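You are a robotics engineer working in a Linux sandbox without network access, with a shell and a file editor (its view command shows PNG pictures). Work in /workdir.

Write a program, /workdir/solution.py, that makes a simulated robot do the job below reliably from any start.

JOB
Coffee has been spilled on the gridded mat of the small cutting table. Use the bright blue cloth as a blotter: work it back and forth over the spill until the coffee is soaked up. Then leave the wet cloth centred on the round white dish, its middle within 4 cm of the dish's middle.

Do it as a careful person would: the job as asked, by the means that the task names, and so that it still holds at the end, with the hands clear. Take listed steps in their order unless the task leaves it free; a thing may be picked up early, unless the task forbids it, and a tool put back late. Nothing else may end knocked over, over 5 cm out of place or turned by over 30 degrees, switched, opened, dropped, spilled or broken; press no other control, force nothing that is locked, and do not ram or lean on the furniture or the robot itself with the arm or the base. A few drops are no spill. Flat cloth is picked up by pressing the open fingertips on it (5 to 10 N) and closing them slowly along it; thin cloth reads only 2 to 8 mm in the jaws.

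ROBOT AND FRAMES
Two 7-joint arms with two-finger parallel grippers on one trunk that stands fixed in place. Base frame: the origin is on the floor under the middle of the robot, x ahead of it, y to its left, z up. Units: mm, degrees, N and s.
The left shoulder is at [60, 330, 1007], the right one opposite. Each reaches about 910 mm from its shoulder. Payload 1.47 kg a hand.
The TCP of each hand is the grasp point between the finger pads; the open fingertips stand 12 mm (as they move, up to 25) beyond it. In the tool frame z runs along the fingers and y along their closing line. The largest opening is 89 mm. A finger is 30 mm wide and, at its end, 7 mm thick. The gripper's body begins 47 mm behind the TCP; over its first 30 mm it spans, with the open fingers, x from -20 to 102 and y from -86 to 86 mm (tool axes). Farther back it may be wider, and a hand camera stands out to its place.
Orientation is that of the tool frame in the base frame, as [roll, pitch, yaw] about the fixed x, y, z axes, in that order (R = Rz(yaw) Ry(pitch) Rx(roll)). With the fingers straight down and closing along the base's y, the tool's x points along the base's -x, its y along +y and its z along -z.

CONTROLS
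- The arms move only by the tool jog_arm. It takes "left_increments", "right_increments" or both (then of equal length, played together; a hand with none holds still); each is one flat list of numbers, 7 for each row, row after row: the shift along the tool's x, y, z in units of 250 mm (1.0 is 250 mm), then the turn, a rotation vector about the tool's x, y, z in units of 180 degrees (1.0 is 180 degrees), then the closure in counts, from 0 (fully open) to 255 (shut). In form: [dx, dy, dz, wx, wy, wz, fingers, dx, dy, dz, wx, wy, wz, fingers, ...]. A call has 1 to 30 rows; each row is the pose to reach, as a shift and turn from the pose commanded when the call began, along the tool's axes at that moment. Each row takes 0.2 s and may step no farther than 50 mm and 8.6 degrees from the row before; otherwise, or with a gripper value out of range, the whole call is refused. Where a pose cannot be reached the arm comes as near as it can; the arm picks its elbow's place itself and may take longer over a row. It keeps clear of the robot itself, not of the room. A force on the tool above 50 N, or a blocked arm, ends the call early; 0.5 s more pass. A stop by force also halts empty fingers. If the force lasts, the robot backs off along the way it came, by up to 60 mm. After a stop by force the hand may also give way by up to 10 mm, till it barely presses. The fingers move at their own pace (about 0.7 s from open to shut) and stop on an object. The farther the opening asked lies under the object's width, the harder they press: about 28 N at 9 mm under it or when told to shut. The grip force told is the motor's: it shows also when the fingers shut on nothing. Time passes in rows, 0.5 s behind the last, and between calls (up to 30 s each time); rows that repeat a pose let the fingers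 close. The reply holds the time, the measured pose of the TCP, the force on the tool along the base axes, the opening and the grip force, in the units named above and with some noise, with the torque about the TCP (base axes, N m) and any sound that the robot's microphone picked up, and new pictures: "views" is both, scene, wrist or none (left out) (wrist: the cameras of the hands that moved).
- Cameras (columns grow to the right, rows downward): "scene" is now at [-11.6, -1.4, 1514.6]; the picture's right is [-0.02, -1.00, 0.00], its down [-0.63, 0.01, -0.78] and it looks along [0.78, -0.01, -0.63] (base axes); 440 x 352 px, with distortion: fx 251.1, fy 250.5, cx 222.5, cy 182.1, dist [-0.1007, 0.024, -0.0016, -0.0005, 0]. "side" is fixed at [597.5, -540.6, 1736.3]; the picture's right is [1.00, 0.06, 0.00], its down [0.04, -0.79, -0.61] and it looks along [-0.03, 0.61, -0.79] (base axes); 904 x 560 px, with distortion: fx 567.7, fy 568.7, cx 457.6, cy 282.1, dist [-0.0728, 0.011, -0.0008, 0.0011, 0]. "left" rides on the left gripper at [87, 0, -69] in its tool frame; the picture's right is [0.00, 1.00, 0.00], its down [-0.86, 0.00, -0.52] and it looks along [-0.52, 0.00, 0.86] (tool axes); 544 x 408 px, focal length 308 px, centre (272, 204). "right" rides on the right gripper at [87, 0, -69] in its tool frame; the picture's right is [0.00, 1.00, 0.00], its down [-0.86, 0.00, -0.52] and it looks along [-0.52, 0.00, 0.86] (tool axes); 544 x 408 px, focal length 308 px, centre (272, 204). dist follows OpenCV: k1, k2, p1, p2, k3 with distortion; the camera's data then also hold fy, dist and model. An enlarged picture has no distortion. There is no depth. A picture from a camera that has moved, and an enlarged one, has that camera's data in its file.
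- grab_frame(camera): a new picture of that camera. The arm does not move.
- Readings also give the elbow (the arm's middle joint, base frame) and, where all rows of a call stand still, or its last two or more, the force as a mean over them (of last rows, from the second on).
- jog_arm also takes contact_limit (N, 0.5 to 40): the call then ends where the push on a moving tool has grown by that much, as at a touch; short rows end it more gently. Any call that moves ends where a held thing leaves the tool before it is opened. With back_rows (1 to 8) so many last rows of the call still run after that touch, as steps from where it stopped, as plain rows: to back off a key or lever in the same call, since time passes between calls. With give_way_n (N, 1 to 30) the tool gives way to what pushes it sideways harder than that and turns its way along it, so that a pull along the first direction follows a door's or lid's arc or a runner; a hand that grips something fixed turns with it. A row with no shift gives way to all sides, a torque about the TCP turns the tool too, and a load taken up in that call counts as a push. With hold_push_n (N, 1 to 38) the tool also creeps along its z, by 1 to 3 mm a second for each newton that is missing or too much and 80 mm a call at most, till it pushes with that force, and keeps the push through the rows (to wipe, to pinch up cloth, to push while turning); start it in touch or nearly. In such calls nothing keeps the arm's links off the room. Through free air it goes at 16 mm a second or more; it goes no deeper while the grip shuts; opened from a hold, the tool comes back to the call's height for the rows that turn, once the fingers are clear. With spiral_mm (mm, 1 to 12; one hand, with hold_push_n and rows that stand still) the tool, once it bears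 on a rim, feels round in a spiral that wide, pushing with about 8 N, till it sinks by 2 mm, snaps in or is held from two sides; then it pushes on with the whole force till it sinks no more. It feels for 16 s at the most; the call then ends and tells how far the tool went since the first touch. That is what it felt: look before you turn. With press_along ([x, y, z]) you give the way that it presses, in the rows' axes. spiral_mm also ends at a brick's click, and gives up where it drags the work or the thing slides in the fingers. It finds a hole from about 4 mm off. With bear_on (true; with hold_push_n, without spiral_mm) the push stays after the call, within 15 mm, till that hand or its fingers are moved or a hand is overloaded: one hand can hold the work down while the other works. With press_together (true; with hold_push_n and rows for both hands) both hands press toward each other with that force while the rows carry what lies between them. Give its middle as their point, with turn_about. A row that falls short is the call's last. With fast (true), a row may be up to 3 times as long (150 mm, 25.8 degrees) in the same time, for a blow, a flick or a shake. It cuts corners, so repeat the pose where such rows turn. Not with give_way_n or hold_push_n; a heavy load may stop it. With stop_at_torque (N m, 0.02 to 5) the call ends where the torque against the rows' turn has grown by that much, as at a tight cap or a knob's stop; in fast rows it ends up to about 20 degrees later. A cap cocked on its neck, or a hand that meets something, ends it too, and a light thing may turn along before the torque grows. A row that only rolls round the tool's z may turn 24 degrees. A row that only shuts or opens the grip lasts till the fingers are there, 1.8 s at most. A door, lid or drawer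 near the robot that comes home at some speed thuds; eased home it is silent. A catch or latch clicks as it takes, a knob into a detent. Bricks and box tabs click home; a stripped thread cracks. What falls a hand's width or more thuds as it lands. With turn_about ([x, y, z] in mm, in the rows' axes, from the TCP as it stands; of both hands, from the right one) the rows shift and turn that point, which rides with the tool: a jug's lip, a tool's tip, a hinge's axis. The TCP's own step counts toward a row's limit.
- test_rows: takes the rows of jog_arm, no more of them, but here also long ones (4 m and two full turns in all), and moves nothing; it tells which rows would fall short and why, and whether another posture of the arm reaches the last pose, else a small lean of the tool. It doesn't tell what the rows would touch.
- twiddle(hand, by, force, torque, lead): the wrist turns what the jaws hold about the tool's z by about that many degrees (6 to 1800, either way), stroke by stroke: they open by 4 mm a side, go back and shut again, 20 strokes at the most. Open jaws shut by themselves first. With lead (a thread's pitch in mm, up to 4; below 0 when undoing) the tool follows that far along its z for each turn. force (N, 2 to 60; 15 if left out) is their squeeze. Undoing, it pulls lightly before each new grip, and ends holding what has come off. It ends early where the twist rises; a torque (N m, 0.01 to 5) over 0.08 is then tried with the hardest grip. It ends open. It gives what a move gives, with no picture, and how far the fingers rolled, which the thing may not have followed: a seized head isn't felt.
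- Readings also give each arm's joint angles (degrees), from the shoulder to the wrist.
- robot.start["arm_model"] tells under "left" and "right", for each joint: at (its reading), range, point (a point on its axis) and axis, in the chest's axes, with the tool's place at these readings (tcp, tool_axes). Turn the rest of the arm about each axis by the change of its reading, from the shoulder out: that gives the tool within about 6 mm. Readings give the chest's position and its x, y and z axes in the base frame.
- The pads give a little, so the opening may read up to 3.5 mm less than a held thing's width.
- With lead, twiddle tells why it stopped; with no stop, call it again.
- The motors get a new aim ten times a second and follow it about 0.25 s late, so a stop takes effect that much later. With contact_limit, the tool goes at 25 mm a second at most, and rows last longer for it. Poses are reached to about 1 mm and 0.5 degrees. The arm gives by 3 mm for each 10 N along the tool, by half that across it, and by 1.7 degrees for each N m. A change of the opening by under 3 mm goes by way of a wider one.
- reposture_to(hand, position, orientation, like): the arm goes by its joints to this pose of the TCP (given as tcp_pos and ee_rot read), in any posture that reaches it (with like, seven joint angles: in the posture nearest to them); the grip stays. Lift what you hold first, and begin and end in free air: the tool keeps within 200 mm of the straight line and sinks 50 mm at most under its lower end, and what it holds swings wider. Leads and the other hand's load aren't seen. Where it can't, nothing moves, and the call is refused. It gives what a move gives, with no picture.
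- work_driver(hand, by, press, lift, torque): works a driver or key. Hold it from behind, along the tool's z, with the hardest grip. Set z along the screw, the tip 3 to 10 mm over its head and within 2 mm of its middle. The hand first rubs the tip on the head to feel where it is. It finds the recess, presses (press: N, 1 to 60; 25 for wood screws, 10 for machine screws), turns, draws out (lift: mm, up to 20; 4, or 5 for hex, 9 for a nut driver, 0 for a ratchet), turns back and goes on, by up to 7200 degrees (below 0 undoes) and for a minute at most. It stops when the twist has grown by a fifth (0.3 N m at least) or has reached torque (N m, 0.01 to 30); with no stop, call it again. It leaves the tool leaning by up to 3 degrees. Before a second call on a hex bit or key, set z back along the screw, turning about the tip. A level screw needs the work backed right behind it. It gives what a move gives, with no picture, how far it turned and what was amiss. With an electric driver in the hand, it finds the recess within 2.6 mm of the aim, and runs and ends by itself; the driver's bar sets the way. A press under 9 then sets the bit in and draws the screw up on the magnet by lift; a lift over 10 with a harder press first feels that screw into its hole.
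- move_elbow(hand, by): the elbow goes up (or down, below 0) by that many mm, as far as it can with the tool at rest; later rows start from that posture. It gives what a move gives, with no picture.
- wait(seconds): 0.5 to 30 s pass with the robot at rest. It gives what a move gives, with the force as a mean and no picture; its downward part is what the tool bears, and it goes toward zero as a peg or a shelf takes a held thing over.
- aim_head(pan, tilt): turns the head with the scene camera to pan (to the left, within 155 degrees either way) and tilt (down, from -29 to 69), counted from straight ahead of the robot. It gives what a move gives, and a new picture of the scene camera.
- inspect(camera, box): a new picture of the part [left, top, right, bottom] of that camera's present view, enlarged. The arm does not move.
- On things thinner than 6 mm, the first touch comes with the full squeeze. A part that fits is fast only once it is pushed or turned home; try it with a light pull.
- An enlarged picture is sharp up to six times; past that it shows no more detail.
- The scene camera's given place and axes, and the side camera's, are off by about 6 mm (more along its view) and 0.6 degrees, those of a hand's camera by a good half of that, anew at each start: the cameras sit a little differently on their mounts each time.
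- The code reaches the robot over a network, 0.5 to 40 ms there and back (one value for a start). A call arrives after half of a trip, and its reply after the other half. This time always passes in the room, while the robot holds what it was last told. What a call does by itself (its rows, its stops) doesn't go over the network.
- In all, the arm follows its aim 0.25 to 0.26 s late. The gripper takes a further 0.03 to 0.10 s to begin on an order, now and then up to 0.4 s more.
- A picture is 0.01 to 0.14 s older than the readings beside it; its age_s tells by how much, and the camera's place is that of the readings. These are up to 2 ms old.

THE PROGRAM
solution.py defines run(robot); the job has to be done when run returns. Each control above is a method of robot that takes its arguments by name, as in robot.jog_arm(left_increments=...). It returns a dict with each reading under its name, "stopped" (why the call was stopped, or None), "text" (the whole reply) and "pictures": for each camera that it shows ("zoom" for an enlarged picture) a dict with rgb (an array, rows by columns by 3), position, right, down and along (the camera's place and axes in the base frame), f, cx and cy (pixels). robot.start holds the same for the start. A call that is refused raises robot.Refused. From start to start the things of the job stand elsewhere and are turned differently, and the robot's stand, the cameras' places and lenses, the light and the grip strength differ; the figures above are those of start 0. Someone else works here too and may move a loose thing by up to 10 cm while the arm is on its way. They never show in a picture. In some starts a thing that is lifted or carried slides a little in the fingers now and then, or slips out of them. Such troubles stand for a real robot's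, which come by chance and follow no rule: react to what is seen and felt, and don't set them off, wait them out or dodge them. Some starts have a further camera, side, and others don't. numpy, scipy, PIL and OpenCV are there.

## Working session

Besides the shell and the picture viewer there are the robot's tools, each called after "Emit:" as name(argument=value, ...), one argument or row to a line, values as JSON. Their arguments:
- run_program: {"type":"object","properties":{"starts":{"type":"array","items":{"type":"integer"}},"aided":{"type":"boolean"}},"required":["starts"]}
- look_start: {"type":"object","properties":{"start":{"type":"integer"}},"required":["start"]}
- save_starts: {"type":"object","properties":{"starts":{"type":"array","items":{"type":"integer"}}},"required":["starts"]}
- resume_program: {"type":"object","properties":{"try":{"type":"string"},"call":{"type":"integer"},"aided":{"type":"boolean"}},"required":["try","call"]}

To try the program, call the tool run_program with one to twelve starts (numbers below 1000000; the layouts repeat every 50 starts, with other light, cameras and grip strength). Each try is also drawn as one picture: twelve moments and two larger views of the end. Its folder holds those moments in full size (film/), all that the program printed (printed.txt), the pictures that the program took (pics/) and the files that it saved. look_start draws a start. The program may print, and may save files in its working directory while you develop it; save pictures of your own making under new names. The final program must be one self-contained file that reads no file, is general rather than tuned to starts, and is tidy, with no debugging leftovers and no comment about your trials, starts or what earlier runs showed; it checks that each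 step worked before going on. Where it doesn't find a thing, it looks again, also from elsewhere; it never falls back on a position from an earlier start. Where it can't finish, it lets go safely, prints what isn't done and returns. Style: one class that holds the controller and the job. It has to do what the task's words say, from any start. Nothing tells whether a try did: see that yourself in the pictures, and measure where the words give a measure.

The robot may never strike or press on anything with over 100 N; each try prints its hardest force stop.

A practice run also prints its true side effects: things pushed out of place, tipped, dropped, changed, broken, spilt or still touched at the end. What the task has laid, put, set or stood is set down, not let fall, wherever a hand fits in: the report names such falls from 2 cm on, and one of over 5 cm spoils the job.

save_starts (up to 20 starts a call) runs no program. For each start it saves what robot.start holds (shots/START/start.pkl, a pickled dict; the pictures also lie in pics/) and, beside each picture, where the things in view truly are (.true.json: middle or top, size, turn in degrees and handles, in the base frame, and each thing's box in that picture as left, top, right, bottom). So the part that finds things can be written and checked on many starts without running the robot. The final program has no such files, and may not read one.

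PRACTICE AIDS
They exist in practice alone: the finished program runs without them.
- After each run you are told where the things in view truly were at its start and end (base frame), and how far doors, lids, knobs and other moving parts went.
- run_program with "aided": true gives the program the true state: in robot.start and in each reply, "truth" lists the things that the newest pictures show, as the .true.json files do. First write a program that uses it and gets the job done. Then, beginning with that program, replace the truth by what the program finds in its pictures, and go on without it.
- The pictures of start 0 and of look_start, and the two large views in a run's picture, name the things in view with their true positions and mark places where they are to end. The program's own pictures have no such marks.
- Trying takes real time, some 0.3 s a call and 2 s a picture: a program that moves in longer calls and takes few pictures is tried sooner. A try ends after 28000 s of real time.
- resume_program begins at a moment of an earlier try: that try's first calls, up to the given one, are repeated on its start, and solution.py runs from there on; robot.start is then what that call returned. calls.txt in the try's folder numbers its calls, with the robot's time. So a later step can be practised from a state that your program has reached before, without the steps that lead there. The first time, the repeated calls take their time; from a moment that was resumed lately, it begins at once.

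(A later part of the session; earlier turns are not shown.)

View /workdir/m_side.png

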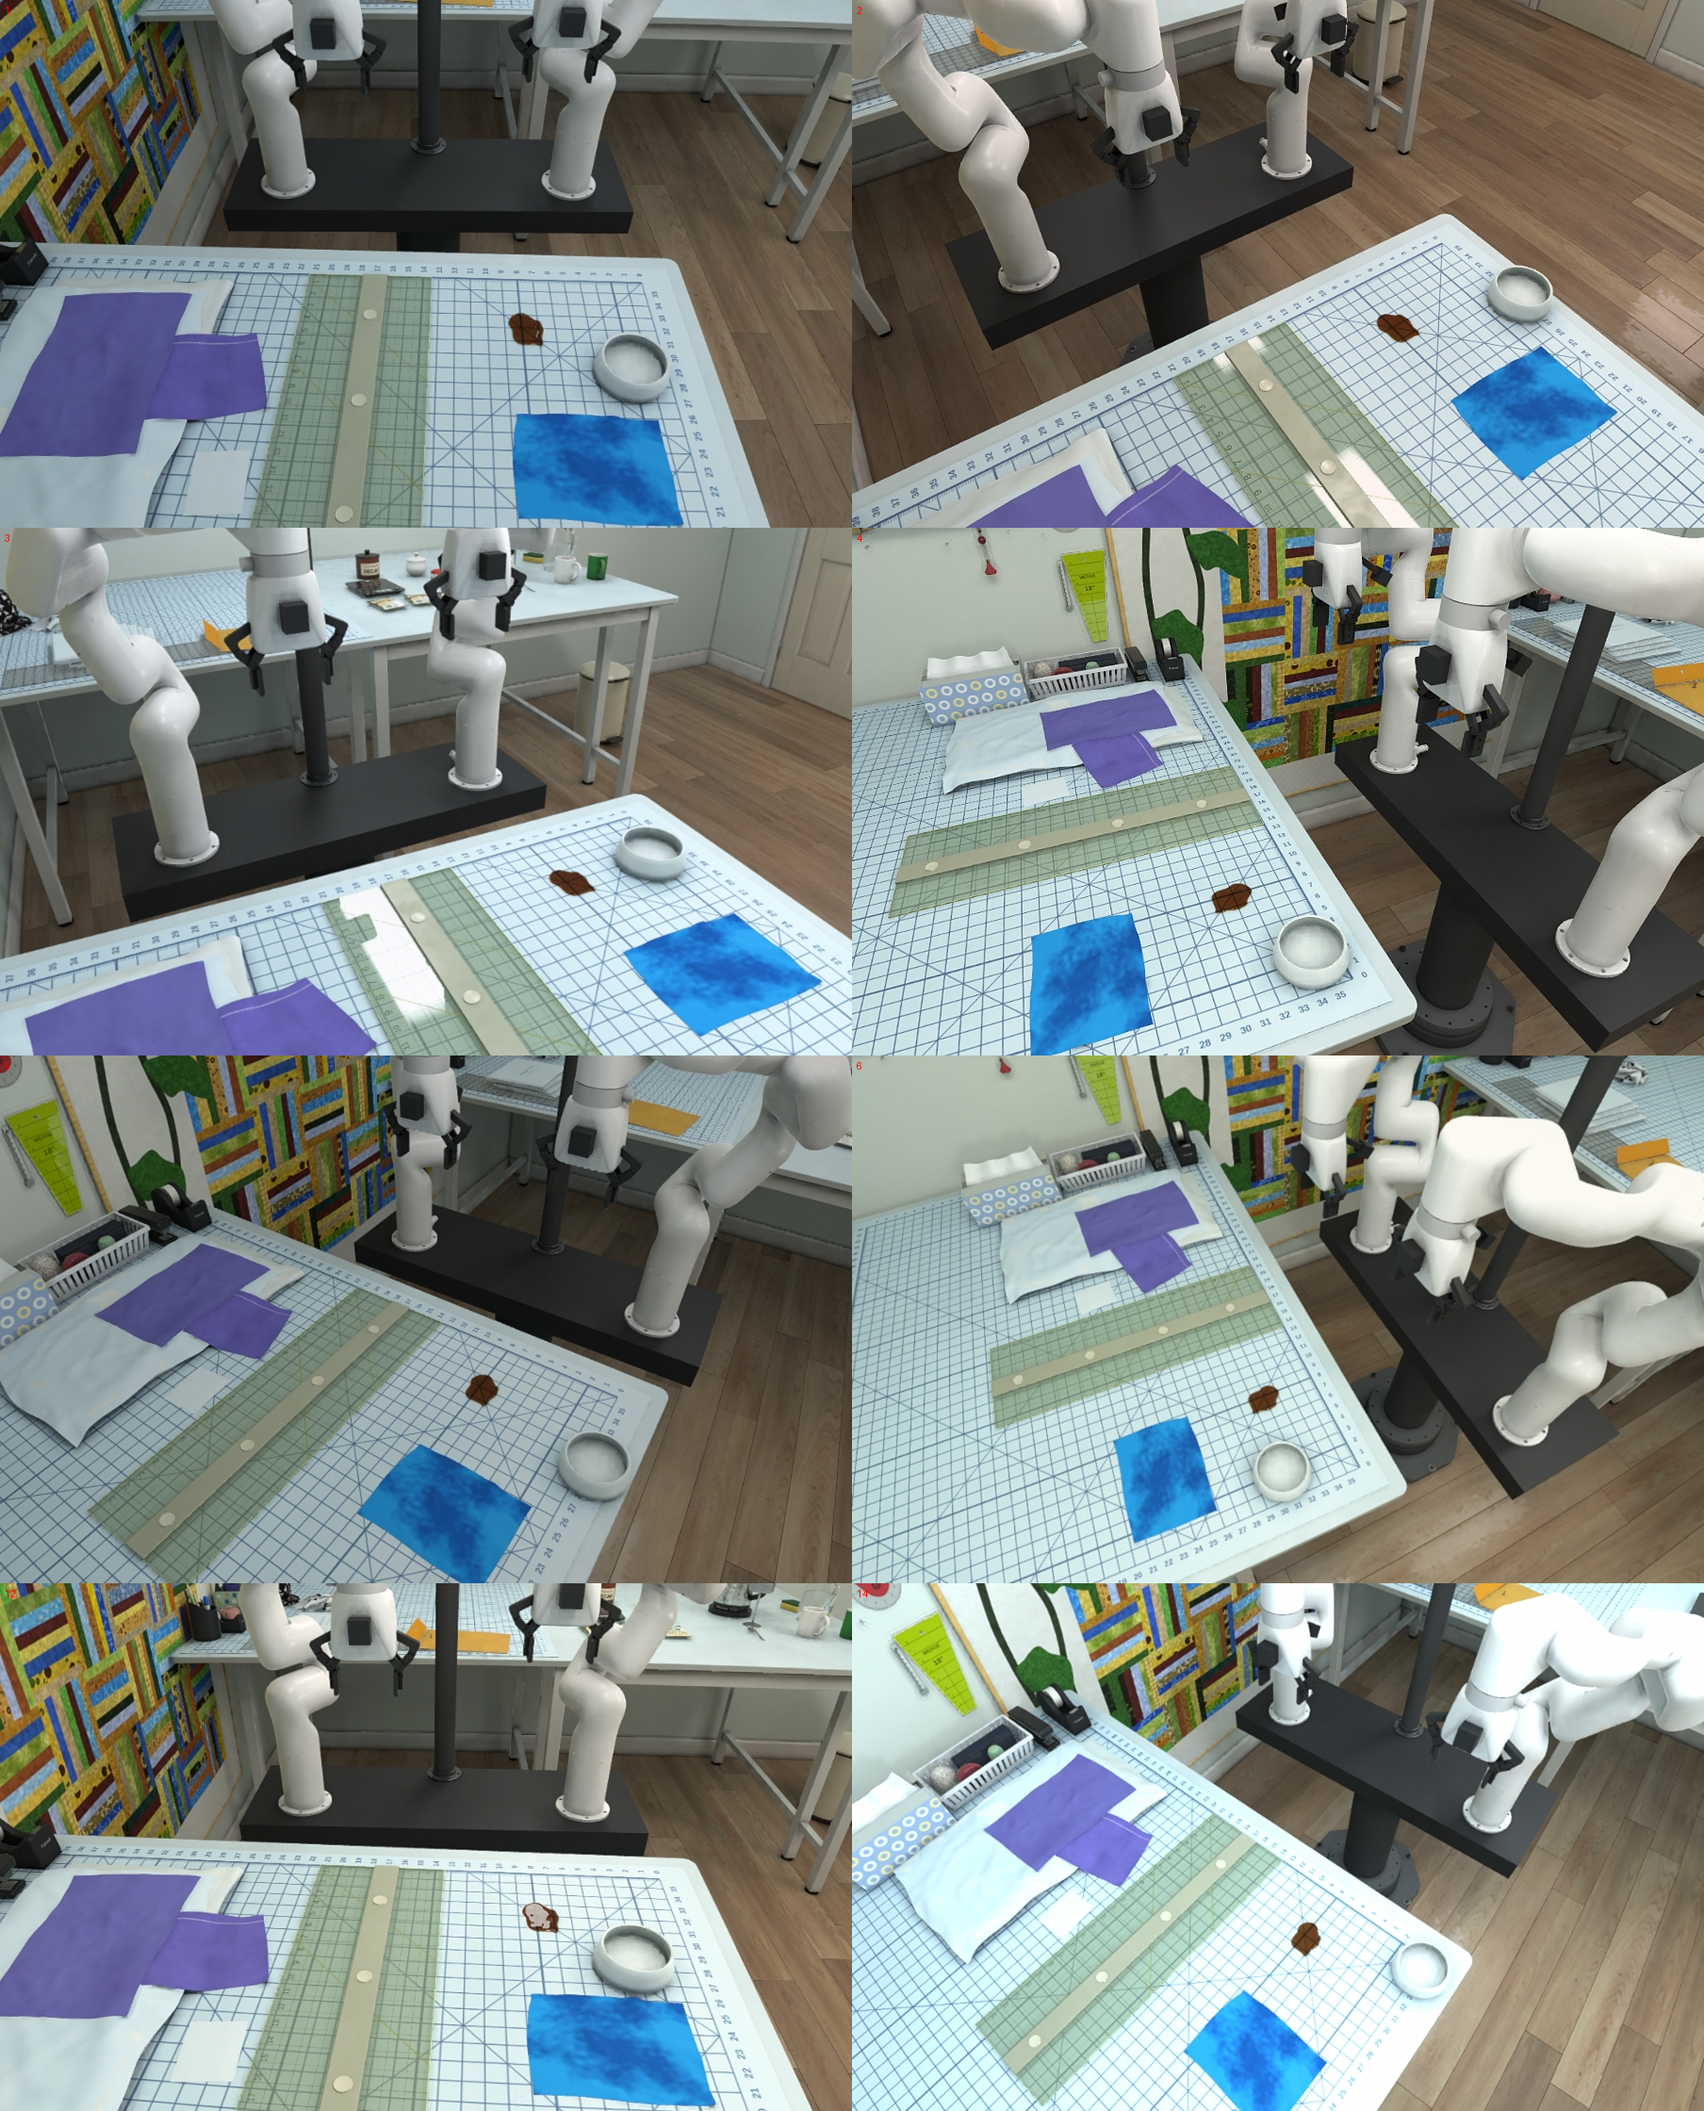

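View /workdir/m_left.png

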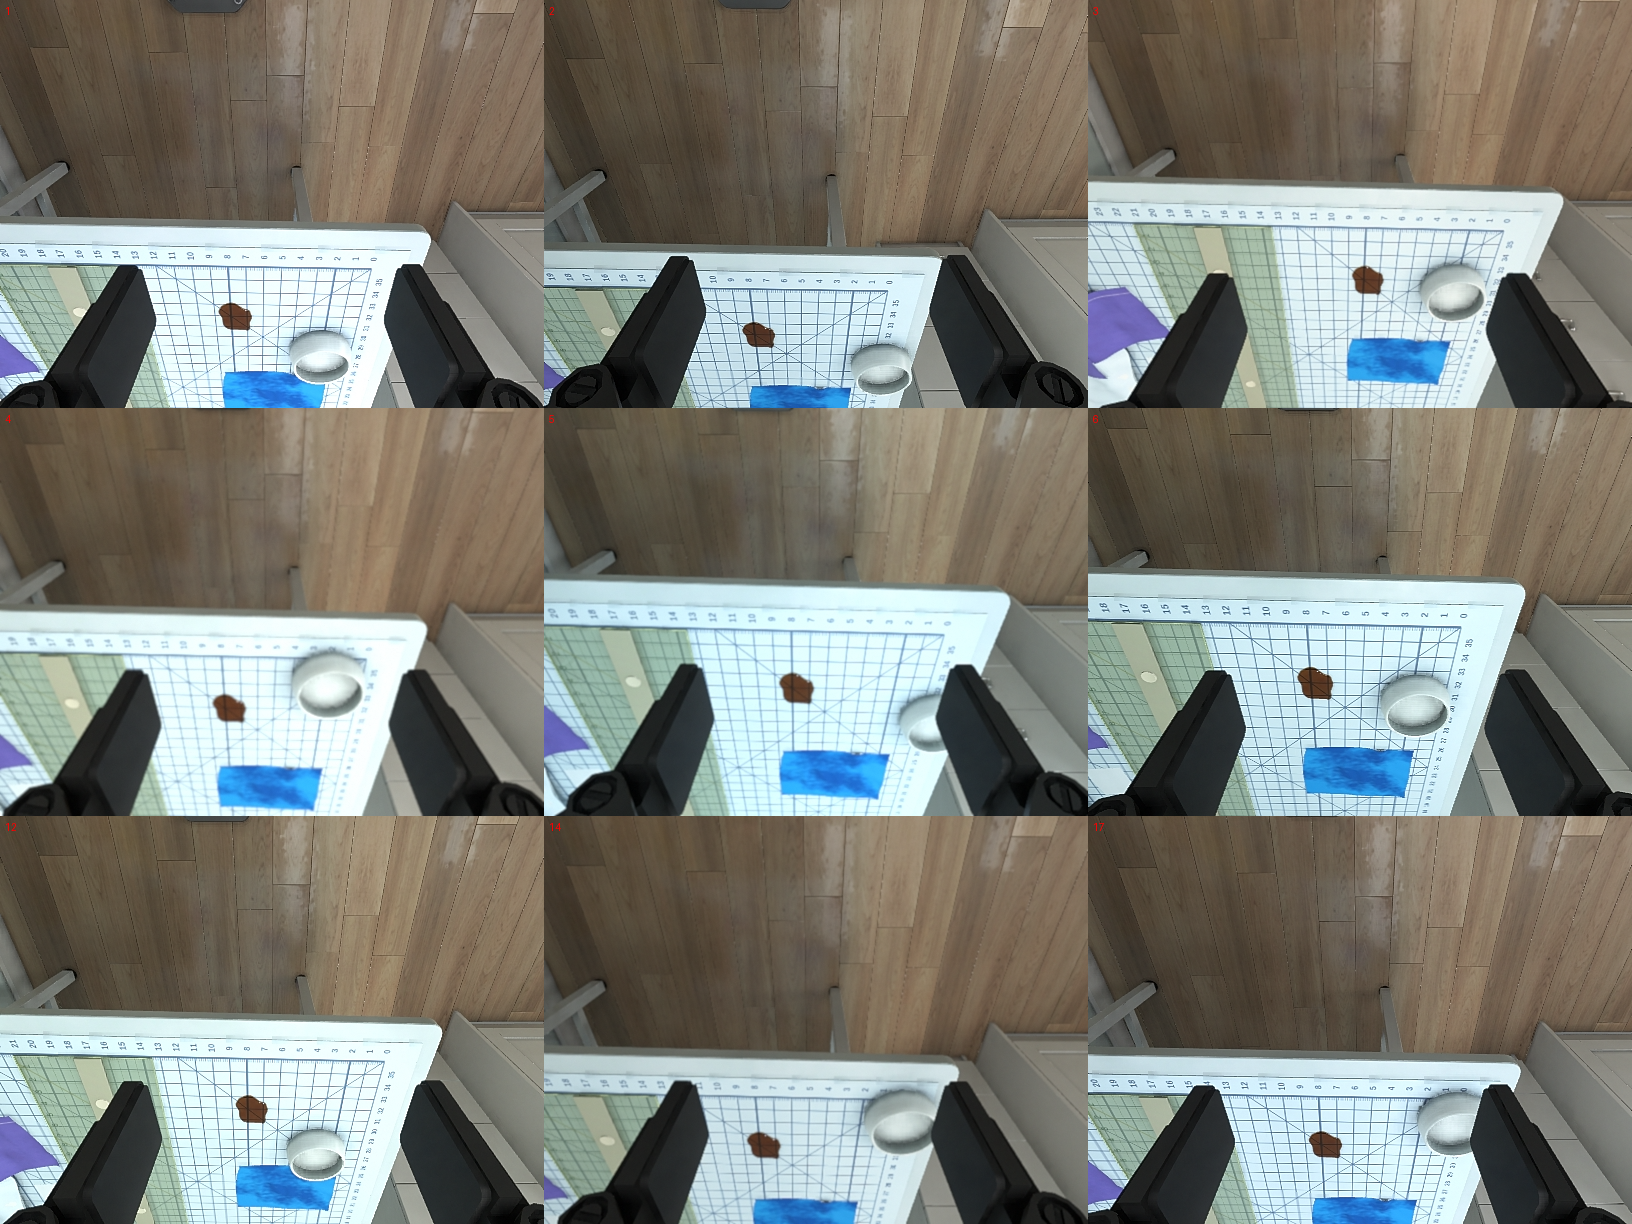

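```bash
mkdir -p /workdir/dev && cd /workdir && cat > dev/base.py <<'E'
import numpy as np, cv2, pickle
from scipy.spatial.transform import Rotation as Rot

def attitude(heading, lean):
    """camera side faces heading; fingers lean toward heading by lean"""
    return (Rot.from_euler('z', heading, degrees=True) * Rot.from_euler('y', -lean, degrees=True) * Rot.from_euler('x', 180, degrees=True))

class B:
    def __init__(s, robot):
        s.r = robot; s.last = robot.start; s.grip = {'left': 0, 'right': 0}; s.n=0
        for h in s.grip:
            if s.last[h+'_grip_width']<20: s.grip[h]=255
    def pose(s, h='left'):
        return np.array(s.last[h+'_tcp_pos'], float), Rot.from_euler('xyz', s.last[h+'_ee_rot'], degrees=True)
    def rows(s, h, poses, grips=None):
        p0, R0 = s.pose(h); out=[]
        for i,(p,R) in enumerate(poses):
            out += list(R0.inv().apply(p-p0)/250) + list((R0.inv()*R).as_rotvec()/np.pi) + [s.grip[h] if grips is None else grips[i]]
        return [float(x) for x in out]
    def line(s, a, b, step=40, turn=7.5):
        (p0,R0),(p1,R1)=a,b
        w=(R0.inv()*R1).as_rotvec()
        n=max(1,int(np.ceil(max(np.linalg.norm(p1-p0)/step, np.degrees(np.linalg.norm(w))/turn))))
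        return [(p0+(p1-p0)*k/n, R0*Rot.from_rotvec(w*k/n)) for k in range(1,n+1)]
    def jog(s, h, rows, **kw):
        s.last = s.r.jog_arm(**{h+'_increments': rows}, **kw)
        return s.last
    def move(s, p, R=None, h='left', step=40, turn=7.5, **kw):
        cur=s.pose(h)
        if R is None: R=cur[1]
        ps=s.line(cur,(np.array(p,float),R),step,turn)
        while ps:
            c,ps=ps[:30],ps[30:]
            s.jog(h,s.rows(h,c),**(kw if not ps else {k:v for k,v in kw.items() if k!='views'}))
            if s.last['stopped']: break
        s.show(f'move {np.round(p)}',h)
        return s.last
    def rel(s, shifts, grips=None, h='left', **kw):
        p0,R0=s.pose(h)
        r=s.jog(h,s.rows(h,[(p0+np.array(d,float),R0) for d in shifts],grips),**kw)
        if grips is not None: s.grip[h]=grips[-1]
        s.show('rel',h)
        return r
    def show(s, tag, h='left'):
        l=s.last
        print(f"[{l['clock']:.1f}] {tag}: p={l[h+'_tcp_pos']} r={l[h+'_ee_rot']} F={l[h+'_wrist_force']} w={l[h+'_grip_width']} gf={l[h+'_grip_force']} q={l[h+'_joint angles']} stop={l['stopped']}")
        for t in l.get('truth',[]) if isinstance(l.get('truth',[]),list) else l['truth'].get('things',[]):
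            print('      ',{k:v for k,v in t.items() if k in('name','centre','corners','top_z','yaw','tilt')})
    def truth(s, name):
        for src in (s.last, s.r.start):
            T=src.get('truth',[])
            if isinstance(T,dict): T=T.get('things',[])
            for t in T:
                if name in t['name']: return t
E
cat > dev/e1.py <<'E'
def run(robot):
    b=B(robot)
    print(robot.start.get('truth'))
    p,R=b.pose()
    b.move([430,230,1200], attitude(-90,0))
    b.move([700,230,1180], attitude(0,30), views='both')
    print(b.last['text'])
    for tgt,hd,ln in [((875,210,915),-8,30),((875,210,915),-8,40),((925,160,915),-11,45),((925,160,915),-11,55),((880,210,915),-8,35),((750,210,915),-8,0),((772,306,960),0,0)]:
        rows=b.rows('left',[(np.array(tgt,float),attitude(hd,ln))])
        t=robot.test_rows(left_increments=rows)
        print(tgt,hd,ln,{k:v for k,v in t.items() if k!='pictures'})
    b.move([780,230,1180], attitude(0,30), views='both')
    b.move([560,-100,1150], attitude(-110,-15), h='right', views='both')
E
cat dev/base.py dev/e1.py > solution.py
```

```text
(no output)
```

Emit:
run_program(
  starts=[0],
  aided=true,
)

```text
start 0: the program ran to its end; ended at 11 s after 11 calls; force stops 0; side effects: none; picture: runs/002_start0/film.png
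truly, at the start (base frame, mm): blue batik piece middle [875.0, 210.0, 903.0]; pin dish middle [674.0, 324.0, 919.0], turned -131.0 degrees
truly, at the end (base frame, mm): blue batik piece middle [875.0, 210.0, 903.0]; pin dish middle [674.0, 324.0, 919.0], turned -131.0 degrees; small purple piece middle [745.0, -310.0, 913.0]; green quilting ruler middle [842.0, -100.0, 905.0], turned 178.0 degrees
'every row is in reach': '', 'truth': [{'name': 'blue batik piece', 'centre': [875.0, 210.0, 903.0], 'corners': [[943.0, 110.0, 902.0], [954.0, 304.0, 906.0], [808.0, 311.0, 902.0], [798.0, 121.0, 903.0]], 'top_z': 907.0}, {'name': 'pin dish', 'centre': [674.0, 324.0, 919.0], 'size': [104.0, 104.0, 35.0], 'yaw': -131.0, 'tilt': 0, 'foot_top_z': [902.0, 937.0]}]}
(772, 306, 960) 0 0 {'stopped': None, 'text': 'left hand would fall short: row 1 (row 1: the arm is stretched; short by 34.0 mm and 4.0 degrees; no clear posture reaches the last pose from here; it does with the tool turned by [0.0, -15.0, 0.0] degrees about the base axes)', 'left hand would fall short': 'row 1 (row 1: the arm is stretched; short by 34.0 mm and 4.0 degrees; no clear posture reaches the last pose from here; it does with the tool turned by [0.0, -15.0, 0.0] degrees about the base axes)', 'truth': [{'name': 'blue batik piece', 'centre': [875.0, 210.0, 903.0], 'corners': [[943.0, 110.0, 902.0], [954.0, 304.0, 906.0], [808.0, 311.0, 902.0], [798.0, 121.0, 903.0]], 'top_z': 907.0}, {'name': 'pin dish', 'centre': [674.0, 324.0, 919.0], 'size': [104.0, 104.0, 35.0], 'yaw': -131.0, 'tilt': 0, 'foot_top_z': [902.0, 937.0]}]}
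[8.0] move [ 780  230 1180]: p=[779.1, 232.0, 1180.0] r=[-179.9, -29.7, -0.1] F=[-0.8, 0.7, 0.0] w=88.4 gf=0.1 q=[19.4, 39.5, -25.0, 38.9, 14.2, 74.1, 3.4] stop=None
       {'name': 'blue batik piece', 'centre': [875.0, 210.0, 903.0], 'corners': [[943.0, 110.0, 902.0], [954.0, 304.0, 906.0], [808.0, 311.0, 902.0], [798.0, 121.0, 903.0]], 'top_z': 907.0}
       {'name': 'pin dish', 'centre': [674.0, 324.0, 919.0], 'yaw': -131.0, 'tilt': 0}
       {'name': 'green quilting ruler', 'centre': [842.0, -100.0, 905.0], 'yaw': 178.0, 'tilt': 0}
[10.9] move [ 560 -100 1150]: p=[540.6, -102.4, 1152.1] r=[179.3, 13.5, -117.7] F=[0.6, -0.3, -0.2] w=89.0 gf=0.0 q=[161.0, -78.4, -40.2, 78.8, -85.9, 127.2, -175.4] stop=None
       {'name': 'blue batik piece', 'centre': [875.0, 210.0, 903.0], 'corners': [[943.0, 110.0, 902.0], [954.0, 304.0, 906.0], [808.0, 311.0, 902.0], [798.0, 121.0, 903.0]], 'top_z': 907.0}
       {'name': 'pin dish', 'centre': [674.0, 324.0, 919.0], 'yaw': -131.0, 'tilt': 0}
       {'name': 'small purple piece', 'centre': [745.0, -310.0, 913.0], 'corners': [[702.0, -402.0, 927.0], [834.0, -363.0, 933.0], [793.0, -214.0, 907.0], [660.0, -254.0, 904.0]], 'top_z': 935.0}
       {'name': 'green quilting ruler', 'centre': [842.0, -100.0, 905.0], 'yaw': 178.0, 'tilt': 0}
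```

```bash
cd /workdir; ls runs/002_start0 runs/002_start0/*/; cut -c1-260 runs/002_start0/printed.txt | grep -v "^      " | head -60; cat > dev/m.py <<'E'
import sys
from PIL import Image, ImageDraw
out=sys.argv[1]; cols=int(sys.argv[2]); W=int(sys.argv[3]); fs=sys.argv[4:]
ims=[Image.open(f).convert('RGB') for f in fs]
H=int(W*0.75)
M=Image.new('RGB',(W*cols,H*((len(ims)+cols-1)//cols)))
for k,(f,im) in enumerate(zip(fs,ims)):
    s=min(W/im.width,H/im.height); im=im.resize((int(im.width*s),int(im.height*s)),Image.LANCZOS)
    ImageDraw.Draw(im).text((3,3),'/'.join(f.split('/')[-3:]).replace('pics/',''),fill=(255,0,0))
    M.paste(im,((k%cols)*W,(k//cols)*H))
M.save(out)
E
python3 dev/m.py v.png 3 500 $(ls runs/002_start0/pics/*.png | grep -v 000_ | grep -v side)
```

```text
runs/002_start0:
calls.txt
film
film.png
pics
printed.txt
solution.py

runs/002_start0/film/:
00_0s.png
01_0s.png
02_7s.png
03_7s.png
04_7s.png
05_8s.png
06_8s.png
07_11s.png
08_11s.png
09_11s.png
10_11s.png
11_11s.png

runs/002_start0/pics/:
000_left.json
000_left.png
000_right.json
000_right.png
000_scene.json
000_scene.png
000_side.json
000_side.png
002_left.json
002_left.png
002_scene.json
002_scene.png
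010_left.json
010_left.png
010_scene.json
010_scene.png
011_right.json
011_right.png
011_scene.json
011_scene.png
[{'name': 'blue batik piece', 'centre': [875.0, 210.0, 903.0], 'corners': [[943.0, 110.0, 902.0], [954.0, 304.0, 906.0], [808.0, 311.0, 902.0], [798.0, 121.0, 903.0]], 'top_z': 907.0}, {'name': 'pin dish', 'centre': [674.0, 324.0, 919.0], 'size': [104.0, 104.0
[3.4] move [ 430  230 1200]: p=[429.9, 230.3, 1199.8] r=[179.9, -0.1, -89.5] F=[-0.1, 0.3, -0.2] w=88.4 gf=0.0 q=[39.3, -13.6, -19.5, 91.5, -4.4, 101.5, -70.1] stop=None
[6.7] move [ 700  230 1180]: p=[700.1, 227.5, 1180.5] r=[-179.9, -30.3, -0.6] F=[-0.4, 0.2, -0.4] w=88.4 gf=0.0 q=[30.8, 13.9, -24.4, 77.6, 1.8, 59.7, 7.6] stop=None
clock: 6.7
left_tcp_pos: [700.1, 227.5, 1180.5]
left_ee_rot: [-179.9, -30.3, -0.6]
left_wrist_force: [-0.4, 0.2, -0.4]
left_moment: [-0.01, -0.01, -0.03]
left_grip_width: 88.4
left_grip_force: 0.0
left_joint angles: [30.8, 13.9, -24.4, 77.6, 1.8, 59.7, 7.6]
left_elbow: [176.3, 287.9, 1281.4]
right_tcp_pos: [370.2, -127.4, 1179.2]
right_ee_rot: [180.0, 0.0, -180.0]
right_wrist_force: [0.4, 0.3, 0.7]
right_moment: [0.02, 0.02, 0.0]
right_grip_width: 89.0
right_grip_force: 0.0
right_joint angles: [58.7, -18.1, -19.5, 98.9, -6.0, 98.2, -140.7]
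right_elbow: [50.3, -375.2, 1300.8]
left joints allow a turn about the tool's z of: [180.0, -190.0]
chest position: [0.0, 0.1, 1006.9]
chest axes: [[1.0, -0.0001, 0.0], [0.0001, 1.0, 0.0], [0.0, 0.0, 1.0]]
head pan, tilt: [-0.9, 38.7]
(875, 210, 915) -8 30 {'stopped': None, 'text': 'every row is in reach', 'every row is in reach': '', 'truth': [{'name': 'blue batik piece', 'centre': [875.0, 210.0, 903.0], 'corners': [[943.0, 110.0, 902.0], [954.0, 304.0, 906.0], [808.0, 311.0, 902.0], [798.
(875, 210, 915) -8 40 {'stopped': None, 'text': 'every row is in reach', 'every row is in reach': '', 'truth': [{'name': 'blue batik piece', 'centre': [875.0, 210.0, 903.0], 'corners': [[943.0, 110.0, 902.0], [954.0, 304.0, 906.0], [808.0, 311.0, 902.0], [798.
(925, 160, 915) -11 45 {'stopped': None, 'text': 'left hand would fall short: row 1 (row 1: the arm is stretched; short by 8.0 mm and 0.0 degrees; no clear posture reaches the last pose from here)', 'left hand would fall short': 'row 1 (row 1: the arm is stret
(925, 160, 915) -11 55 {'stopped': None, 'text': 'every row is in reach', 'every row is in reach': '', 'truth': [{'name': 'blue batik piece', 'centre': [875.0, 210.0, 903.0], 'corners': [[943.0, 110.0, 902.0], [954.0, 304.0, 906.0], [808.0, 311.0, 902.0], [798
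(880, 210, 915) -8 35 {'stopped': None, 'text': 'every row is in reach', 'every row is in reach': '', 'truth': [{'name': 'blue batik piece', 'centre': [875.0, 210.0, 903.0], 'corners': [[943.0, 110.0, 902.0], [954.0, 304.0, 906.0], [808.0, 311.0, 902.0], [798.
(750, 210, 915) -8 0 {'stopped': None, 'text': 'every row is in reach', 'every row is in reach': '', 'truth': [{'name': 'blue batik piece', 'centre': [875.0, 210.0, 903.0], 'corners': [[943.0, 110.0, 902.0], [954.0, 304.0, 906.0], [808.0, 311.0, 902.0], [798.0
(772, 306, 960) 0 0 {'stopped': None, 'text': 'left hand would fall short: row 1 (row 1: the arm is stretched; short by 34.0 mm and 4.0 degrees; no clear posture reaches the last pose from here; it does with the tool turned by [0.0, -15.0, 0.0] degrees about t
[8.0] move [ 780  230 1180]: p=[779.1, 232.0, 1180.0] r=[-179.9, -29.7, -0.1] F=[-0.8, 0.7, 0.0] w=88.4 gf=0.1 q=[19.4, 39.5, -25.0, 38.9, 14.2, 74.1, 3.4] stop=None
[10.9] move [ 560 -100 1150]: p=[540.6, -102.4, 1152.1] r=[179.3, 13.5, -117.7] F=[0.6, -0.3, -0.2] w=89.0 gf=0.0 q=[161.0, -78.4, -40.2, 78.8, -85.9, 127.2, -175.4] stop=None
```

View /workdir/v.png

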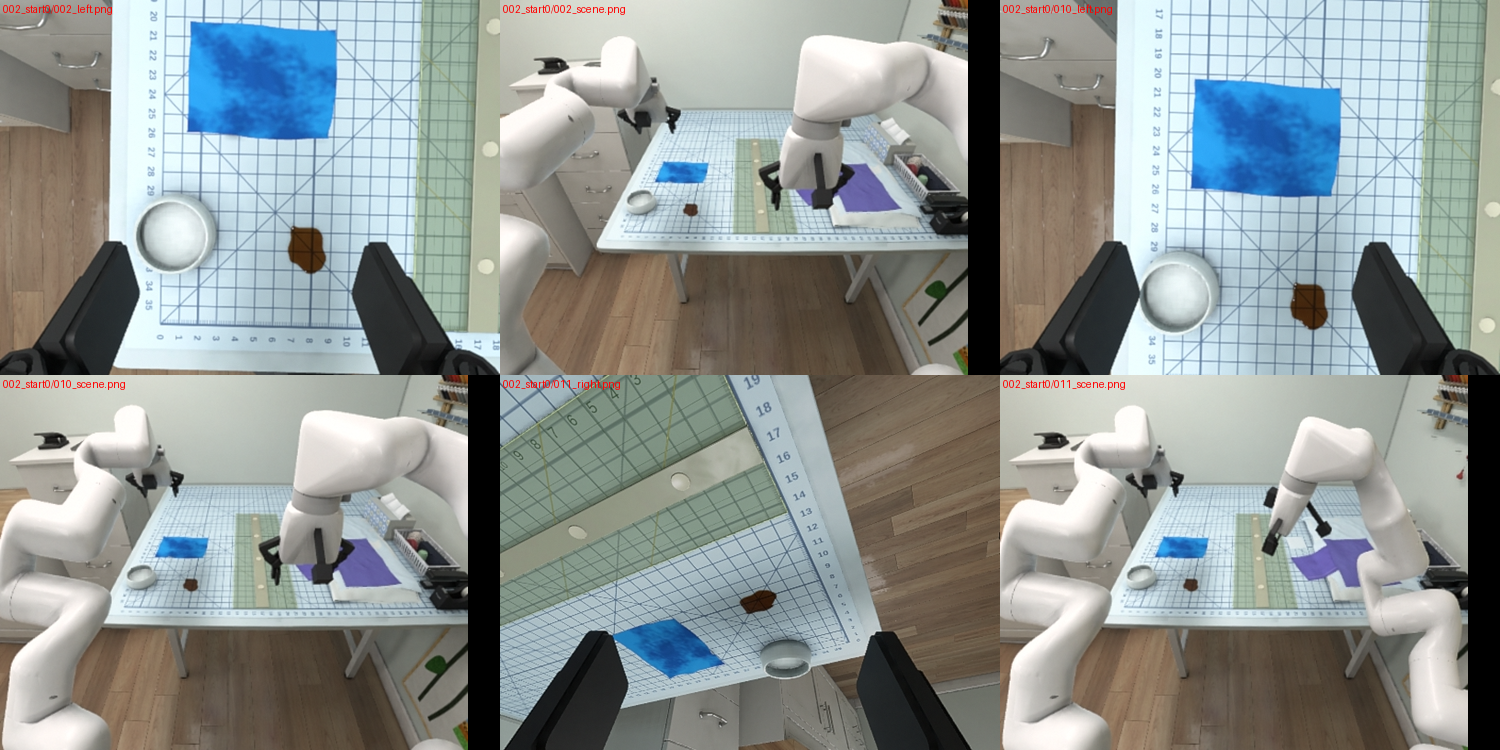

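```bash
cd /workdir && cat >> dev/base.py <<'E'
    def down(s,h='left'):
        return [float(x) for x in s.pose(h)[1].inv().apply([0,0,-1])]
    def zoom(s):
        p=s.r.grab_frame(camera='scene')['pictures']['scene']
        def pr(P):
            d=np.array(P)-p['position']; z=d@p['along']
            return p['cx']+p['f']*(d@p['right'])/z, p['cy']+p['f']*(d@p['down'])/z
        u,v=pr([740,230,940])
        s.last=s.r.inspect(camera='scene',box=[int(u-55),int(v-44),int(u+55),int(v+44)])
def tipdrop(lean, ext=12):
    a=np.radians(lean); return ext*np.cos(a)+15*np.sin(a)
E
cat > dev/e2.py <<'E'
def run(robot):
    b=B(robot)
    b.move([430,230,1200], attitude(-90,0))
    b.move([700,230,1180], attitude(0,30))
    c=np.array(b.truth('batik')['centre'])
    R=attitude(-8,38)
    z=902+tipdrop(38)
    b.move([c[0]-5,c[1],z+60],R,views='wrist')
    b.move([c[0]-5,c[1],z+12],R)
    b.rel([(0,0,-4*k) for k in range(1,8)],contact_limit=3)
    print(b.last['text'])
    g=[0,0,0]+list(np.linspace(15,255,17).astype(int))+[255]*3
    b.rel([(0,0,0)]*len(g),g,hold_push_n=7,press_along=b.down(),views='both')
    print(b.last['text'])
    b.rel([(-10*k,0,15*k) for k in range(1,11)],views='both')
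    b.move([660,160,1060],attitude(-15,0),views='both')
E
cat dev/base.py dev/e2.py > solution.py
```

```text
(no output)
```

Emit:
run_program(
  starts=[0],
  aided=true,
)

```text
start 0: the program ran to its end; ended at 26 s after 8 calls; force stops 0; side effects: blue batik is still touched; picture: runs/003_start0/film.png
truly, at the start (base frame, mm): blue batik piece middle [875.0, 210.0, 903.0]; pin dish middle [674.0, 324.0, 919.0], turned -131.0 degrees
truly, at the end (base frame, mm): blue batik piece middle [647.0, 167.0, 1015.0]; pin dish middle [674.0, 324.0, 919.0], turned -131.0 degrees; green quilting ruler middle [842.0, -100.0, 905.0], turned 178.0 degrees
e row's line, as far along as the tool got
[21.8] rel: p=[870.2, 210.4, 931.4] r=[-179.9, -38.8, -7.9] F=[0.2, 1.3, 8.4] w=7.4 gf=5.1 q=[17.5, 52.6, -14.9, 62.6, 19.0, 27.8, -9.2] stop=None
       {'name': 'blue batik piece', 'centre': [882.0, 212.0, 908.0], 'corners': [[951.0, 142.0, 902.0], [936.0, 290.0, 906.0], [816.0, 273.0, 902.0], [813.0, 160.0, 902.0]], 'top_z': 928.0}
       {'name': 'pin dish', 'centre': [674.0, 324.0, 919.0], 'yaw': -131.0, 'tilt': 0}
       {'name': 'green quilting ruler', 'centre': [842.0, -100.0, 905.0], 'yaw': 178.0, 'tilt': 0}
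clock: 21.8
left_tcp_pos: [870.2, 210.4, 931.4]
left_ee_rot: [-179.9, -38.8, -7.9]
left_wrist_force: [0.2, 1.3, 8.4]
left_mean force: [-0.21, 1.05, 7.37]
left_moment: [0.06, -0.04, 0.02]
left_grip_width: 7.4
left_grip_force: 5.1
left_joint angles: [17.5, 52.6, -14.9, 62.6, 19.0, 27.8, -9.2]
left_elbow: [317.0, 263.8, 1145.6]
right_tcp_pos: [369.9, -127.4, 1179.3]
right_ee_rot: [180.0, 0.0, -180.0]
right_wrist_force: [-0.1, -0.2, -0.5]
right_mean force: [0.01, 0.04, 0.0]
right_moment: [-0.02, -0.03, -0.01]
right_grip_width: 89.0
right_grip_force: 0.1
right_joint angles: [58.7, -18.1, -19.5, 98.9, -6.0, 98.2, -140.7]
right_elbow: [50.3, -375.2, 1300.8]
left joints allow a turn about the tool's z of: [190.0, -200.0]
chest position: [-0.2, 0.1, 1006.9]
chest axes: [[1.0, 0.0, 0.0002], [0.0, 1.0, 0.0], [-0.0002, 0.0, 1.0]]
head pan, tilt: [-0.9, 38.7]
[24.3] rel: p=[770.2, 210.0, 1074.6] r=[179.8, -38.2, -7.7] F=[0.6, -0.1, -1.0] w=7.4 gf=5.0 q=[26.5, 23.3, -20.4, 86.6, 11.7, 33.6, -4.9] stop=None
       {'name': 'blue batik piece', 'centre': [783.0, 211.0, 1029.0], 'corners': [[859.0, 184.0, 1000.0], [845.0, 238.0, 1023.0], [715.0, 246.0, 993.0], [713.0, 198.0, 1057.0]], 'top_z': 1066.0}
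       {'name': 'pin dish', 'centre': [674.0, 324.0, 919.0], 'yaw': -131.0, 'tilt': 0}
       {'name': 'green quilting ruler', 'centre': [842.0, -100.0, 905.0], 'yaw': 178.0, 'tilt': 0}
[26.2] move [ 660  160 1060]: p=[660.1, 160.3, 1060.1] r=[180.0, -0.2, -15.1] F=[0.3, 0.8, -0.4] w=7.4 gf=4.7 q=[25.1, 34.3, -16.6, 55.2, 9.3, 91.4, -3.6] stop=None
       {'name': 'blue batik piece', 'centre': [647.0, 167.0, 1015.0], 'corners': [[713.0, 134.0, 996.0], [708.0, 177.0, 981.0], [595.0, 233.0, 1026.0], [572.0, 154.0, 1019.0]], 'top_z': 1082.0}
       {'name': 'pin dish', 'centre': [674.0, 324.0, 919.0], 'yaw': -131.0, 'tilt': 0}
       {'name': 'green quilting ruler', 'centre': [842.0, -100.0, 905.0], 'yaw': 178.0, 'tilt': 0}
```

```bash
cd /workdir; grep "^\[" runs/003_start0/printed.txt | cut -c1-330;  python3 dev/m.py v.png 3 500 $(ls runs/003_start0/pics/*.png | grep -v 000_ | grep -v side) runs/003_start0/film/11*; ls runs/003_start0/film
```

```text
[3.3] move [ 430  230 1200]: p=[429.6, 231.1, 1199.5] r=[179.9, 0.1, -89.7] F=[0.0, 0.2, -0.2] w=88.4 gf=0.0 q=[39.3, -13.8, -19.5, 91.6, -4.6, 101.5, -70.2] stop=None
[6.6] move [ 700  230 1180]: p=[700.1, 227.9, 1181.5] r=[179.7, -29.8, -0.1] F=[-0.5, 0.2, -0.5] w=88.4 gf=0.0 q=[30.6, 14.3, -24.4, 76.6, 2.3, 60.7, 7.6] stop=None
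[8.6] move [870. 210. 981.]: p=[872.0, 212.0, 979.8] r=[-179.6, -38.0, -8.1] F=[-0.6, 0.8, -0.4] w=88.4 gf=0.2 q=[17.5, 51.2, -16.7, 56.7, 18.3, 35.9, -7.9] stop=None
[9.6] move [870. 210. 933.]: p=[870.0, 209.7, 933.8] r=[179.8, -38.2, -8.2] F=[0.7, 0.2, 0.8] w=88.4 gf=0.1 q=[17.3, 52.5, -14.7, 61.8, 19.4, 29.2, -9.8] stop=None
[11.3] rel: p=[869.6, 209.1, 922.0] r=[180.0, -38.4, -8.3] F=[-0.2, -0.4, 1.0] w=88.4 gf=0.1 q=[17.4, 53.1, -14.4, 62.9, 19.4, 27.3, -10.0] stop=stopped in row 6 (left hand): the force on the tool changed by as much as was asked; the commanded pose now lies on the row's line, as far along as the tool got
[21.8] rel: p=[870.2, 210.4, 931.4] r=[-179.9, -38.8, -7.9] F=[0.2, 1.3, 8.4] w=7.4 gf=5.1 q=[17.5, 52.6, -14.9, 62.6, 19.0, 27.8, -9.2] stop=None
[24.3] rel: p=[770.2, 210.0, 1074.6] r=[179.8, -38.2, -7.7] F=[0.6, -0.1, -1.0] w=7.4 gf=5.0 q=[26.5, 23.3, -20.4, 86.6, 11.7, 33.6, -4.9] stop=None
[26.2] move [ 660  160 1060]: p=[660.1, 160.3, 1060.1] r=[180.0, -0.2, -15.1] F=[0.3, 0.8, -0.4] w=7.4 gf=4.7 q=[25.1, 34.3, -16.6, 55.2, 9.3, 91.4, -3.6] stop=None
00_0s.png
01_0s.png
02_7s.png
03_7s.png
04_22s.png
05_22s.png
06_24s.png
07_24s.png
08_26s.png
09_26s.png
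10_26s.png
11_26s.png
```

View /workdir/v.png

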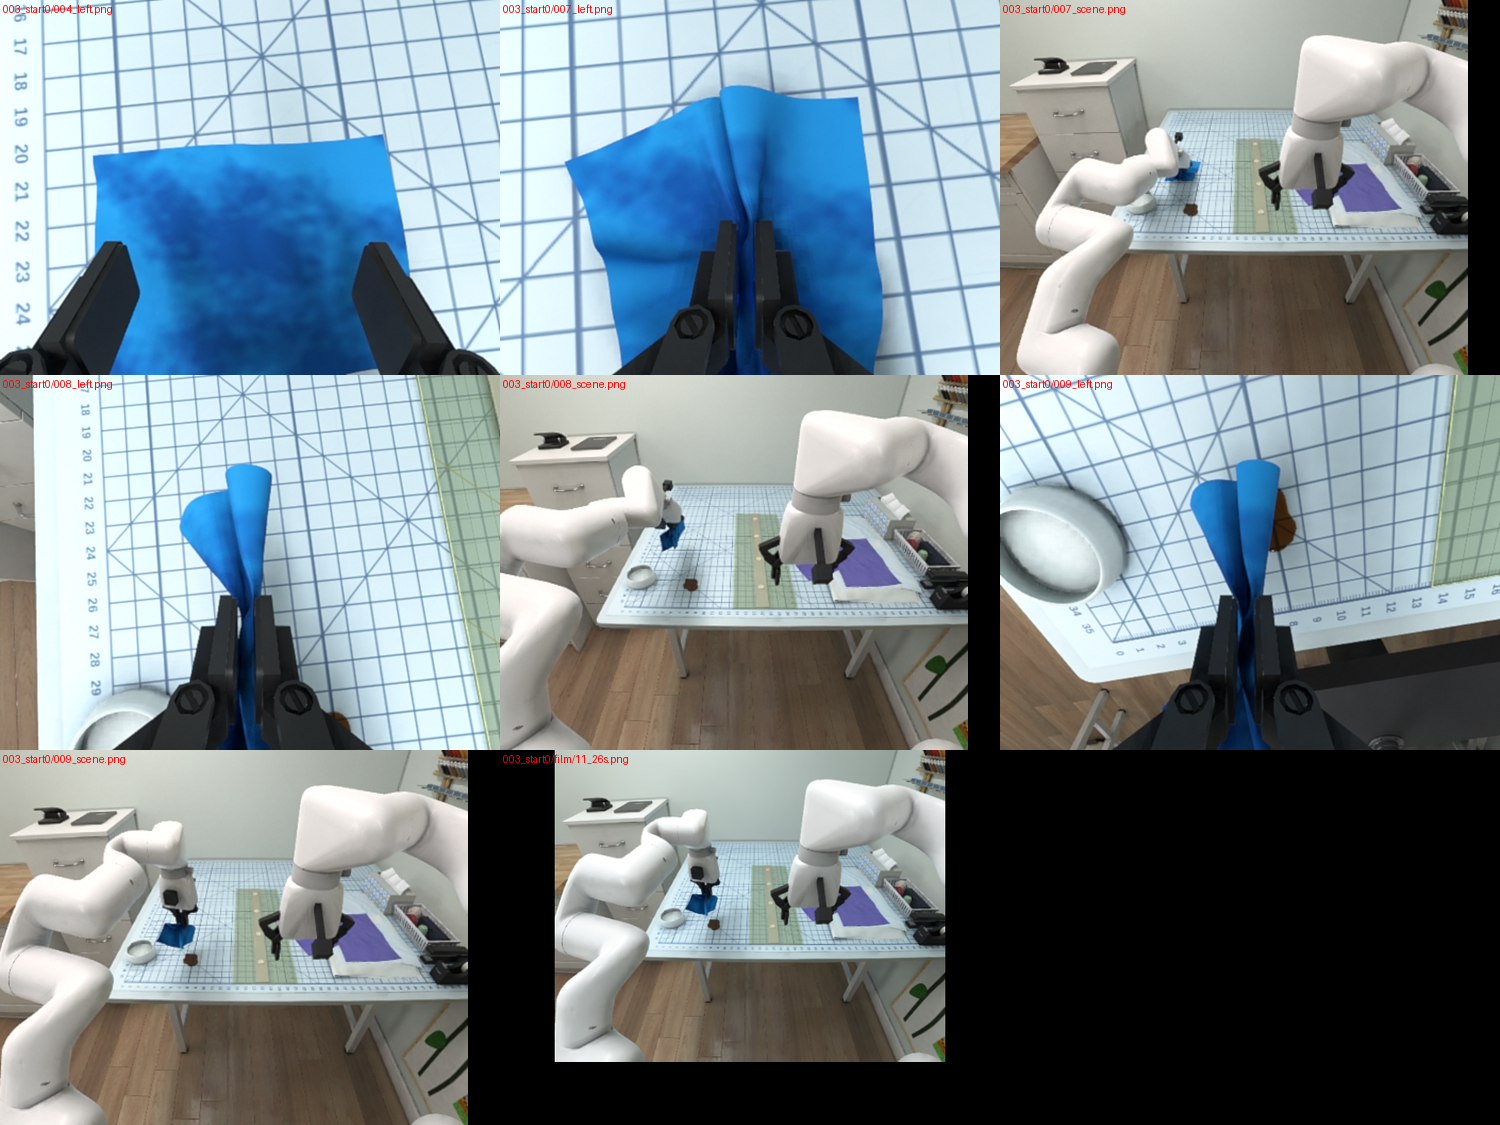

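```bash
cd /workdir && cat runs/003_start0/calls.txt | cut -c1-150; python3 - <<'E'
import json, numpy as np, cv2
for n in ['002_left','010_left']:
    c=json.load(open(f'runs/002_start0/pics/{n}.json')); im=cv2.imread(f'runs/002_start0/pics/{n}.png').astype(int)
    m=((im[...,2]>im[...,0]*2+10)).astype(np.uint8)
    k,l,st,ce=cv2.connectedComponentsWithStats(m); i=1+np.argmax(st[1:,4])
    v,u=np.nonzero(l==i)
    d=np.array(c['along'])+np.outer((u-c['cx'])/c['f'],c['right'])+np.outer((v-c['cy'])/c['f'],c['down'])
    P=np.array(c['position'])+d*((902-c['position'][2])/d[:,2])[:,None]
    print(P.mean(0),P.min(0),P.max(0), im[l==i].mean(0))
E
cat > dev/e3.py <<'E'
def run(robot):
    b=B(robot)
    R=attitude(-15,15)
    s=np.array([655,155,902.])
    for i in range(4):
        b.move(s+[0,0,140],R)
        b.move(s+[0,0,45],R,step=20)
        b.rel([(0,0,-4*k) for k in range(1,10)],contact_limit=3,views='wrist')
        sh=[(x,0,0) for x in [10,20,30,40,30,20,10,0,-10,-20,-30,-40,-30,-20,-10,0]]
        b.rel(sh,hold_push_n=4,press_along=b.down(),views='wrist')
        b.move(s+[0,0,140],R,step=20)
        b.move(s+[-50,0,180],attitude(-15,30),views='wrist')
        b.zoom()
E
cat dev/base.py dev/e3.py > solution.py
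```

```text
1 3.3 s jog_arm
2 6.6 s jog_arm
3 8.6 s jog_arm
4 9.6 s jog_arm
5 11.3 s jog_arm
6 21.8 s jog_arm
7 24.3 s jog_arm
8 26.2 s jog_arm
[649.36345355 152.04058594 902.        ] [618.95433013 129.21622426 902.        ] [677.94204301 175.29898187 902.        ] [16.17       40.78714286 67.37785714]
[648.91761707 152.36517087 902.        ] [618.82602228 130.17314487 902.        ] [677.08528694 176.55552283 902.        ] [14.59297984 36.34951456 61.29798357]
```

Emit:
resume_program(
  try="003_start0",
  call=8,
  aided=true,
)

```text
start 0: the program crashed; ended at 40 s after 8 calls; force stops 0; side effects: blue batik is still touched; picture: runs/004_start0/film.png
truly, at the start (base frame, mm): blue batik piece middle [875.0, 210.0, 903.0]; pin dish middle [674.0, 324.0, 919.0], turned -131.0 degrees
truly, at the end (base frame, mm): blue batik piece middle [609.0, 159.0, 1036.0]; pin dish middle [674.0, 324.0, 919.0], turned -131.0 degrees; green quilting ruler middle [842.0, -100.0, 905.0], turned 178.0 degrees
46.0, 906.0], [666.0, 223.0, 904.0], [572.0, 139.0, 904.0]], 'top_z': 947.0}
       {'name': 'pin dish', 'centre': [674.0, 324.0, 919.0], 'yaw': -131.0, 'tilt': 0}
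       {'name': 'green quilting ruler', 'centre': [842.0, -100.0, 905.0], 'yaw': 178.0, 'tilt': 0}
[37.1] rel: p=[655.8, 155.0, 931.7] r=[179.9, -15.2, -15.1] F=[-0.9, 0.5, 4.1] w=7.7 gf=10.8 q=[31.6, 21.2, -17.2, 101.2, 8.6, 43.5, -4.3] stop=None
       {'name': 'blue batik piece', 'centre': [649.0, 152.0, 911.0], 'corners': [[688.0, 99.0, 905.0], [710.0, 158.0, 903.0], [650.0, 223.0, 902.0], [569.0, 149.0, 902.0]], 'top_z': 945.0}
       {'name': 'pin dish', 'centre': [674.0, 324.0, 919.0], 'yaw': -131.0, 'tilt': 0}
       {'name': 'green quilting ruler', 'centre': [842.0, -100.0, 905.0], 'yaw': 178.0, 'tilt': 0}
[38.8] move [ 655.  155. 1042.]: p=[655.0, 154.4, 1039.0] r=[180.0, -15.3, -15.1] F=[-0.4, 0.1, 0.1] w=7.7 gf=10.9 q=[31.4, 16.7, -17.5, 89.5, 5.7, 59.4, -2.1] stop=None
       {'name': 'blue batik piece', 'centre': [651.0, 160.0, 992.0], 'corners': [[723.0, 142.0, 986.0], [725.0, 150.0, 989.0], [634.0, 219.0, 978.0], [579.0, 167.0, 981.0]], 'top_z': 1049.0}
       {'name': 'pin dish', 'centre': [674.0, 324.0, 919.0], 'yaw': -131.0, 'tilt': 0}
       {'name': 'green quilting ruler', 'centre': [842.0, -100.0, 905.0], 'yaw': 178.0, 'tilt': 0}
[40.0] move [ 605.  155. 1082.]: p=[605.7, 155.6, 1083.5] r=[179.9, -29.9, -14.9] F=[-0.1, -0.2, -1.1] w=7.7 gf=10.7 q=[35.6, -3.5, -17.0, 113.0, -4.1, 40.5, 5.8] stop=None
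       {'name': 'blue batik piece', 'centre': [610.0, 158.0, 1036.0], 'corners': [[683.0, 146.0, 1045.0], [684.0, 153.0, 1048.0], [579.0, 211.0, 1013.0], [544.0, 163.0, 1010.0]], 'top_z': 1080.0}
       {'name': 'pin dish', 'centre': [674.0, 324.0, 919.0], 'yaw': -131.0, 'tilt': 0}
       {'name': 'green quilting ruler', 'centre': [842.0, -100.0, 905.0], 'yaw': 178.0, 'tilt': 0}
Traceback (most recent call last):
  File "solution.py", line 71, in run
    b.move(s+[0,0,140],R)
    ~~~~~~^^^^^^^^^^^^^^^
  File "solution.py", line 29, in move
    cur=s.pose(h)
  File "solution.py", line 14, in pose
    return np.array(s.last[h+'_tcp_pos'], float), Rot.from_euler('xyz', s.last[h+'_ee_rot'], degrees=True)
                    ~~~~~~^^^^^^^^^^^^^^
KeyError: 'left_tcp_pos'
```

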